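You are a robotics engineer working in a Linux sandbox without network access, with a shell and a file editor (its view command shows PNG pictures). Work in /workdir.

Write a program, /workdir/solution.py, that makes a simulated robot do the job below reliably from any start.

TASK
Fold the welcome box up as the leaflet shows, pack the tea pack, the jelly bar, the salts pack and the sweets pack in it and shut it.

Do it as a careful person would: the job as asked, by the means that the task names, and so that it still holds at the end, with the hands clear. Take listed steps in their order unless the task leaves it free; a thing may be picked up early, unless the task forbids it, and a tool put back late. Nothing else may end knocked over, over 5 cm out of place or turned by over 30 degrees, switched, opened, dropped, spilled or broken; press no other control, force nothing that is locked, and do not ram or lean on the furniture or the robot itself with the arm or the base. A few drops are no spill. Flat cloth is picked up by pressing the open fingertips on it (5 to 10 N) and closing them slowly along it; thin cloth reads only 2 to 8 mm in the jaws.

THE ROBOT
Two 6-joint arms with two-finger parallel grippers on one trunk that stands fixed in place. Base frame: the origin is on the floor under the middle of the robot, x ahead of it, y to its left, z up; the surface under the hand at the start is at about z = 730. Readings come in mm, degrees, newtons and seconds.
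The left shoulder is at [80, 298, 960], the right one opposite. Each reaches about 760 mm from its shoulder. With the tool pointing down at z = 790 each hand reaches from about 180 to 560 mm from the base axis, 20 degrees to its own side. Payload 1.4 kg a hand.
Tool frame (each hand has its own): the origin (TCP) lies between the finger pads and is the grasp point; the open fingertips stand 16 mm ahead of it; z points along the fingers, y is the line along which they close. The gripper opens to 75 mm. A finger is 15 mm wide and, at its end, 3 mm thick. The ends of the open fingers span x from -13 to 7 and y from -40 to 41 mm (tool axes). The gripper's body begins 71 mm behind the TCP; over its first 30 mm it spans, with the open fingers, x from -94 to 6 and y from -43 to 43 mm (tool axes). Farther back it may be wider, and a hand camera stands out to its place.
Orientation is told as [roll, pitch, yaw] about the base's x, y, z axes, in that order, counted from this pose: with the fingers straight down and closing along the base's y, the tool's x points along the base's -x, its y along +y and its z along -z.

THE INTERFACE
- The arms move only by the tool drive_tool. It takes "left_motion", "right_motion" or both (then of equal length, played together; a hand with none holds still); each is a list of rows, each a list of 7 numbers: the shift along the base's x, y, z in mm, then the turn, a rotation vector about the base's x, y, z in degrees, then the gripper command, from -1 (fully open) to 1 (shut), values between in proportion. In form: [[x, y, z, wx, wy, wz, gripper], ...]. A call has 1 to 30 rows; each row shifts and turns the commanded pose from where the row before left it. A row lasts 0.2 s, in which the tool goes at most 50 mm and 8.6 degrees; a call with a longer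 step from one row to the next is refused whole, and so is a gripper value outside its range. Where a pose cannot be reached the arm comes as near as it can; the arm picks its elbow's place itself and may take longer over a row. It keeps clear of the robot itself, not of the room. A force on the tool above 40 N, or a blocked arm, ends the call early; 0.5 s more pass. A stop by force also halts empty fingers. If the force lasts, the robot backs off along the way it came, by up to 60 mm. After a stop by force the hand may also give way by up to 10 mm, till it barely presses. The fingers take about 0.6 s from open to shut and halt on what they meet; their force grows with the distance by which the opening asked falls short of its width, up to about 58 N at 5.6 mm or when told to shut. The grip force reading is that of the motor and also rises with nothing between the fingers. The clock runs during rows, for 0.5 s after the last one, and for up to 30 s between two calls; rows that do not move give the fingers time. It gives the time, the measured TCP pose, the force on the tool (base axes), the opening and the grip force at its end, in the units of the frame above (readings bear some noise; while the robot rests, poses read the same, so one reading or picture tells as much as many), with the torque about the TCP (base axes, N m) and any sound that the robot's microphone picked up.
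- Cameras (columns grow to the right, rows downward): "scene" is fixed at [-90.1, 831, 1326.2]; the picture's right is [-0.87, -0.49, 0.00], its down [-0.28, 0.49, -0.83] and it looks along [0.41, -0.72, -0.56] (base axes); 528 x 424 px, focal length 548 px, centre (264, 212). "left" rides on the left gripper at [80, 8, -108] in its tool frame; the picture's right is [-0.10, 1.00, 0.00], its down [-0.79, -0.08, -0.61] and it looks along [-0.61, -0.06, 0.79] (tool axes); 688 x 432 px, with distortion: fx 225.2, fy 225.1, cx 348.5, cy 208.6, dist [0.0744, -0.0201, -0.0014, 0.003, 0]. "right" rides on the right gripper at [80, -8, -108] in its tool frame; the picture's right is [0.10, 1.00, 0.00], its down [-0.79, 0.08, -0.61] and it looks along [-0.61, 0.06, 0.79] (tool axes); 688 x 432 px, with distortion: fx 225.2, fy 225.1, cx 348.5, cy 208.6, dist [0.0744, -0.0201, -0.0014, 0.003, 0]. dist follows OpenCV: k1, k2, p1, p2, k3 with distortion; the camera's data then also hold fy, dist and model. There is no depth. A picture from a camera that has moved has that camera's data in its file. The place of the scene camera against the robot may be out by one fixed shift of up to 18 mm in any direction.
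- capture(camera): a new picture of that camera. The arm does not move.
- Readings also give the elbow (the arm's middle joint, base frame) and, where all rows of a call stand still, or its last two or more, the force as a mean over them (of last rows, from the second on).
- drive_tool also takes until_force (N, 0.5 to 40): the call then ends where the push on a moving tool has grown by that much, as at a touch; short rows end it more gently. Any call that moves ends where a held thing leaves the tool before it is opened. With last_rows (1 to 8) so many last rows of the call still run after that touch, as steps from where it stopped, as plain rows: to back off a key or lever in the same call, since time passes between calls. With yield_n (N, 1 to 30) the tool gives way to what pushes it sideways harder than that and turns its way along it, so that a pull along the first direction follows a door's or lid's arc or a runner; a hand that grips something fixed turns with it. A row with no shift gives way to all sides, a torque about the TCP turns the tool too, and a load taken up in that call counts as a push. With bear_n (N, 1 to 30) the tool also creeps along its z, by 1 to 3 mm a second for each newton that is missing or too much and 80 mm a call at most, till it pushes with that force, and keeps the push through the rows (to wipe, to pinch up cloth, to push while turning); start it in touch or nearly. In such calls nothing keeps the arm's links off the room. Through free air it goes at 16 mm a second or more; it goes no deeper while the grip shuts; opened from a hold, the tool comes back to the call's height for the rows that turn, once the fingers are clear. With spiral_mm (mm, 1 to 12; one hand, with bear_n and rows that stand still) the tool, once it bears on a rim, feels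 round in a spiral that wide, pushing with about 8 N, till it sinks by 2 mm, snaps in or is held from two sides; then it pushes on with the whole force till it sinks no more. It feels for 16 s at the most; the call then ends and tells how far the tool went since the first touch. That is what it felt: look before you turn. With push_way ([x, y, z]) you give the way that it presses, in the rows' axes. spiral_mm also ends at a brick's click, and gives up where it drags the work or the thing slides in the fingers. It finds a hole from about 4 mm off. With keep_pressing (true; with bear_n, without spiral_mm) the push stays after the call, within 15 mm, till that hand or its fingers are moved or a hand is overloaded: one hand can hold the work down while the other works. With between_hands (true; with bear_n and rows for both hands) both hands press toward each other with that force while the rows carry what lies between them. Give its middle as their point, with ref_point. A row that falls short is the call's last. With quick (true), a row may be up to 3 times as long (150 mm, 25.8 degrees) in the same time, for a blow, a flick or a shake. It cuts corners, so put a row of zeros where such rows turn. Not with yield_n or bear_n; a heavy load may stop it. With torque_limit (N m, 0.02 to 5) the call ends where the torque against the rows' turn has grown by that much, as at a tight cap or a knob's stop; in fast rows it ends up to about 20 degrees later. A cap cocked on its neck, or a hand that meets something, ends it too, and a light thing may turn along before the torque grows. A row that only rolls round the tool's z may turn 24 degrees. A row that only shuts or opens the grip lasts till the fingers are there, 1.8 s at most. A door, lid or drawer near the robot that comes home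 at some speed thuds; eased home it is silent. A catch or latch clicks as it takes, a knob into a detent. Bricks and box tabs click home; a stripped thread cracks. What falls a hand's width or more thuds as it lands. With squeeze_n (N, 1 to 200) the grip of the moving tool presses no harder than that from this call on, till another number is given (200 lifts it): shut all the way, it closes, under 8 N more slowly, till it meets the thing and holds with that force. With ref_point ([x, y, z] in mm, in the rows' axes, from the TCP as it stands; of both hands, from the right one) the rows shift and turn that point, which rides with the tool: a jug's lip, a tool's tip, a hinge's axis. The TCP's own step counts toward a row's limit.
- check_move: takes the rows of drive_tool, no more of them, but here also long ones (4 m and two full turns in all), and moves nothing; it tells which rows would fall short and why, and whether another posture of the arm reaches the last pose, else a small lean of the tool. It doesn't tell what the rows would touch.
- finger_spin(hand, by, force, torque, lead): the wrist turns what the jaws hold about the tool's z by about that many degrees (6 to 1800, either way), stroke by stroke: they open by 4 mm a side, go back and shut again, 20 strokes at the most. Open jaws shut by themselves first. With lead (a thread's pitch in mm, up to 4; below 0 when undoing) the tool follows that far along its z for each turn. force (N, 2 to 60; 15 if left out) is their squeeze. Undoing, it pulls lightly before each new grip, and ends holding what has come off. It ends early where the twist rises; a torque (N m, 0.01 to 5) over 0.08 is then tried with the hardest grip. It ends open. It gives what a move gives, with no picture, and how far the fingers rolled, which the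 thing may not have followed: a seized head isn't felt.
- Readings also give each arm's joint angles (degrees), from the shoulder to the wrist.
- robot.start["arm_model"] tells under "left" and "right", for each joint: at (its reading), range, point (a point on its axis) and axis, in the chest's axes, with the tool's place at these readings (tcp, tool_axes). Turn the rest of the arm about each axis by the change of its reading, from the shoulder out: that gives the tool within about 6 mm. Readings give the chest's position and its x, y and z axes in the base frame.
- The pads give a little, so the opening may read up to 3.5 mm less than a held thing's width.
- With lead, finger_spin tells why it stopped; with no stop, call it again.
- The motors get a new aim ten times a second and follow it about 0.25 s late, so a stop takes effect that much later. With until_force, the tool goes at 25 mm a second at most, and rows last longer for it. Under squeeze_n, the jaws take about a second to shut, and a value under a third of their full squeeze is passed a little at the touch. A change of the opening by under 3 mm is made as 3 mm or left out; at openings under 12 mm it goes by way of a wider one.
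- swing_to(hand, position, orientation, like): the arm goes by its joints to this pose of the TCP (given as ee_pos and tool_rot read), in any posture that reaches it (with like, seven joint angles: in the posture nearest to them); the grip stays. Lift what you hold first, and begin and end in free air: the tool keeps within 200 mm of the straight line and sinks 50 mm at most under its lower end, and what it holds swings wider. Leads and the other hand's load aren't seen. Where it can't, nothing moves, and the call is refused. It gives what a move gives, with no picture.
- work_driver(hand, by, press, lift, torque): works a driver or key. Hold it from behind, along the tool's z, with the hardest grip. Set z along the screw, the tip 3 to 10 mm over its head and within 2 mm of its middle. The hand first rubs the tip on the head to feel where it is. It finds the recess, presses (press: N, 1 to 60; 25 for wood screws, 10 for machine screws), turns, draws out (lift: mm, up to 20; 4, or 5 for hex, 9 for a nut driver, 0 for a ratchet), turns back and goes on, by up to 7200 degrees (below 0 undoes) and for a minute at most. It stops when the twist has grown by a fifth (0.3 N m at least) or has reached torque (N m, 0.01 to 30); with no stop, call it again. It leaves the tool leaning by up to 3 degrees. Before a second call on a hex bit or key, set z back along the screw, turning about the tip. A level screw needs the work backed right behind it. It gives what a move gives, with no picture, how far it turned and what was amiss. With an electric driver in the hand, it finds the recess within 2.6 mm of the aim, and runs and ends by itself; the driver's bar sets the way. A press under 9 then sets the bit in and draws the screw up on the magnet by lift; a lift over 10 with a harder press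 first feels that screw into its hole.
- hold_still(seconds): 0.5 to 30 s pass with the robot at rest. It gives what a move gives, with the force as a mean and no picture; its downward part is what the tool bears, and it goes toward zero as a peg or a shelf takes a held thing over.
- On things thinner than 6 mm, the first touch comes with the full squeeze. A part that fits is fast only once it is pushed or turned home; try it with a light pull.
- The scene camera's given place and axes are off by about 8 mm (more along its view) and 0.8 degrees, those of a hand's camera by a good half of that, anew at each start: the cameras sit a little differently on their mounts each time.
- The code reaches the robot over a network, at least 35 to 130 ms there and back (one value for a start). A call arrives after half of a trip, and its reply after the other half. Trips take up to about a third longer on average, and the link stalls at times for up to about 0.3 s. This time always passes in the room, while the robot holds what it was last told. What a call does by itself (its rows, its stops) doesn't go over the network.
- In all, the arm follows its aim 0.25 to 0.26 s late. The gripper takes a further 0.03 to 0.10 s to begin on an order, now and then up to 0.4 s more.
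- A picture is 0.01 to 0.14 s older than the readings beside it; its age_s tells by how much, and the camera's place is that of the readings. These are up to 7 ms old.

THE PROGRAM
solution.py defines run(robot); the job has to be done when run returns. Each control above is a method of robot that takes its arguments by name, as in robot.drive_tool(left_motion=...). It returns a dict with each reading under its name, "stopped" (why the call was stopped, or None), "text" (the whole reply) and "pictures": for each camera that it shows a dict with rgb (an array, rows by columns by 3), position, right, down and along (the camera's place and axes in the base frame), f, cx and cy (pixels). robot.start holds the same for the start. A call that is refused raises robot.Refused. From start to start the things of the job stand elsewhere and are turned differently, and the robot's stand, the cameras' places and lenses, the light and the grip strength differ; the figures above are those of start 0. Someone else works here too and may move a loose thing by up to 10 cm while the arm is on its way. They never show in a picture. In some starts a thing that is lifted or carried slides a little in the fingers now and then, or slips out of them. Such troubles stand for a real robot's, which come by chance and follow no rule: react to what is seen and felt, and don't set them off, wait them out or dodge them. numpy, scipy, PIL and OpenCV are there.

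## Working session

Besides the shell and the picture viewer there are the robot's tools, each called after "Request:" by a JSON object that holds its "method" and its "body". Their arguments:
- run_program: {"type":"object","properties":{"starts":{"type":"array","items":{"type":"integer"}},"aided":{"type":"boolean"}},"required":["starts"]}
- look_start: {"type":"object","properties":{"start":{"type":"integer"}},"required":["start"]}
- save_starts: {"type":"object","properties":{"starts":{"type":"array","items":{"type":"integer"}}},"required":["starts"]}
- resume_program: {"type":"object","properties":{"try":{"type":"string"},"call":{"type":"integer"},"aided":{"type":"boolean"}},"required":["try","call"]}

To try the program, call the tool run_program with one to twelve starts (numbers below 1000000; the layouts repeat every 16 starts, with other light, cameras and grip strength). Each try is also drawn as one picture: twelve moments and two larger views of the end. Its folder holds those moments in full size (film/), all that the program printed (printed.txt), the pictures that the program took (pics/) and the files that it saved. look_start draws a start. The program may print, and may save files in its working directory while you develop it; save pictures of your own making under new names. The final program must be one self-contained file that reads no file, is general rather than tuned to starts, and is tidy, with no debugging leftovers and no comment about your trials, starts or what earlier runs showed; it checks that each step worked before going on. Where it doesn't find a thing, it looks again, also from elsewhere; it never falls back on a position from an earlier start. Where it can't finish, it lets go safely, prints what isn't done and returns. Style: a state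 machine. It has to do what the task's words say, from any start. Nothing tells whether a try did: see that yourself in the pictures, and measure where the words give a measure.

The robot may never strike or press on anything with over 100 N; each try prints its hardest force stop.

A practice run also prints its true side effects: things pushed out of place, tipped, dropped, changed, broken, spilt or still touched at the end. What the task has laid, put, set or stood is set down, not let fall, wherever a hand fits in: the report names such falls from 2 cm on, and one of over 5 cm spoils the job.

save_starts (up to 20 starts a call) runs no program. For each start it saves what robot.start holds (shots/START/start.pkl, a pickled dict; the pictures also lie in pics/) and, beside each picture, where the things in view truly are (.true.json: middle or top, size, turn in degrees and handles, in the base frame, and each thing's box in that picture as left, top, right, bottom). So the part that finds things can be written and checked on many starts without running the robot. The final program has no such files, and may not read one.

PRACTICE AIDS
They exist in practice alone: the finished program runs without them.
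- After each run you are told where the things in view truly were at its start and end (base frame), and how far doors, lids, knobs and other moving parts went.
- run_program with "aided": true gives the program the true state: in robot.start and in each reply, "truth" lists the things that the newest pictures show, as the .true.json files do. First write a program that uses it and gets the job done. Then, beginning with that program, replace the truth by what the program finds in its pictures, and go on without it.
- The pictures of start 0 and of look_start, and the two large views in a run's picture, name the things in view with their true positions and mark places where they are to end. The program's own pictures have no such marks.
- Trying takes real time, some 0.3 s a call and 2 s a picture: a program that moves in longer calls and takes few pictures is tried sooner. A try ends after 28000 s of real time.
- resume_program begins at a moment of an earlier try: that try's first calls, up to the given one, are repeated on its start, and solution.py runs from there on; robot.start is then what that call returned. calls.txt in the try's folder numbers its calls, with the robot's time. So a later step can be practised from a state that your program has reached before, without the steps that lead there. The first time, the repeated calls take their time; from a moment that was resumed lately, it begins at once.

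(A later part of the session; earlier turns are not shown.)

View /workdir/w/t1.png

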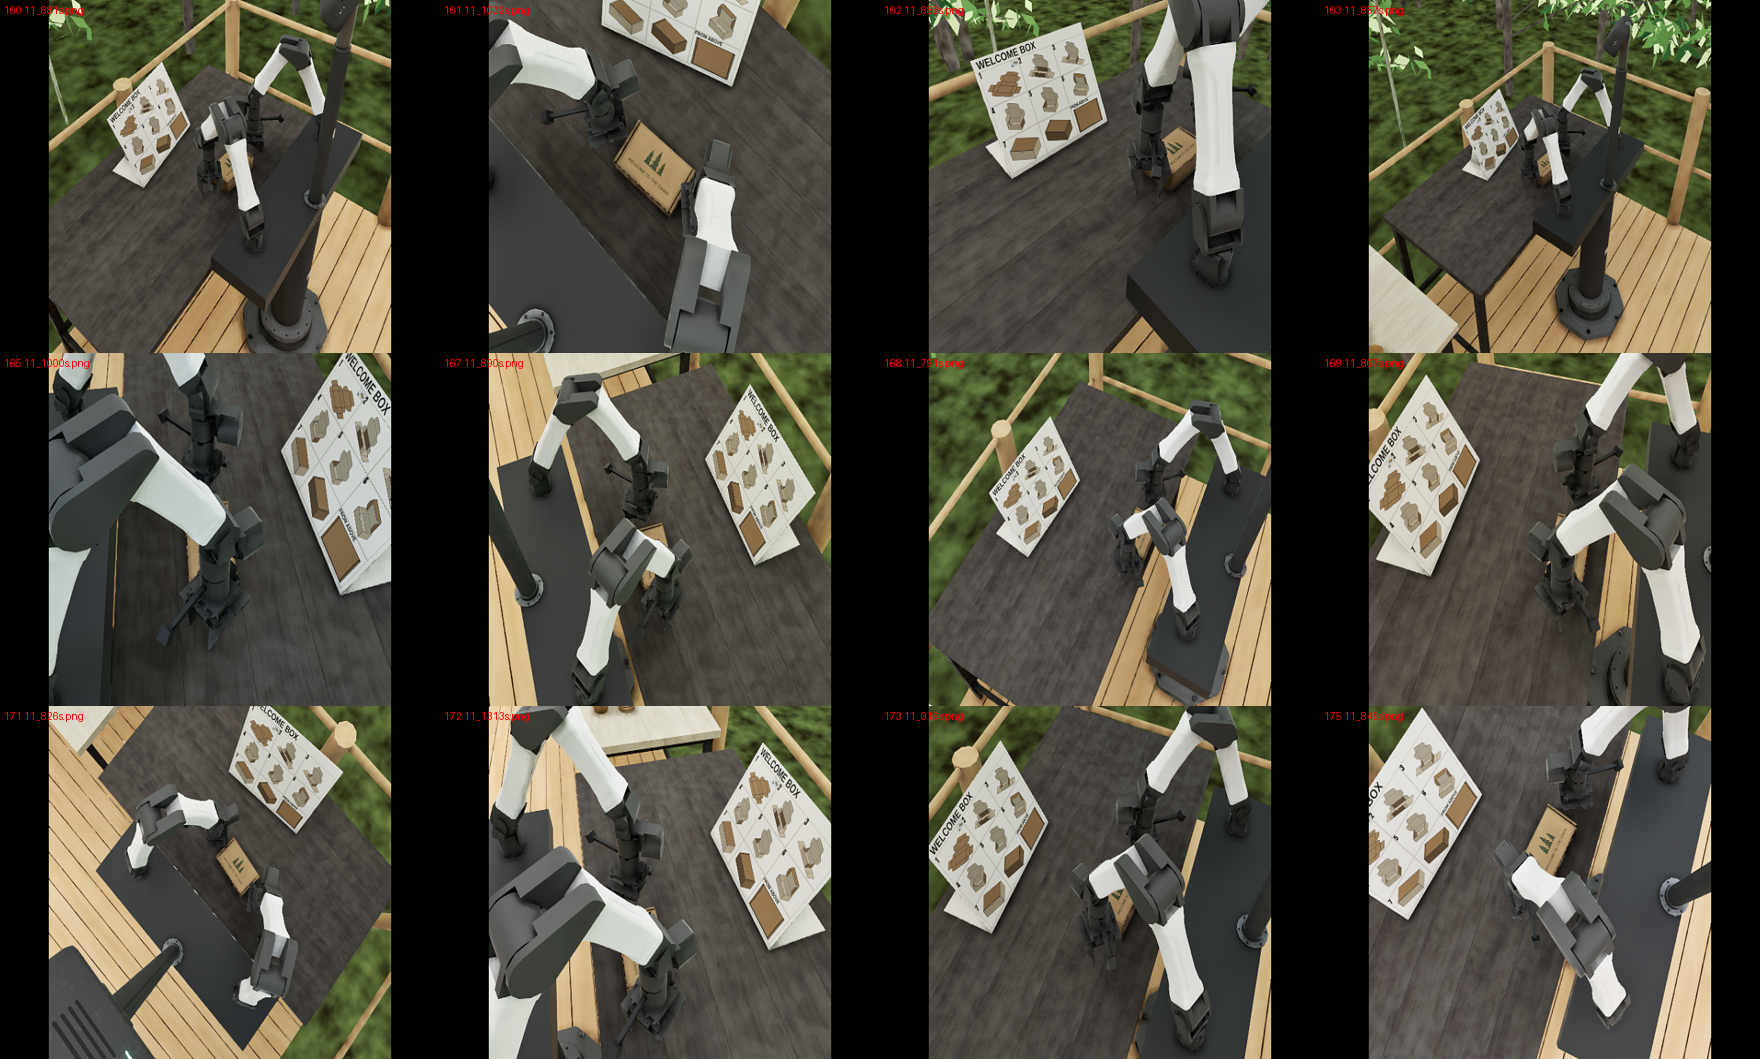

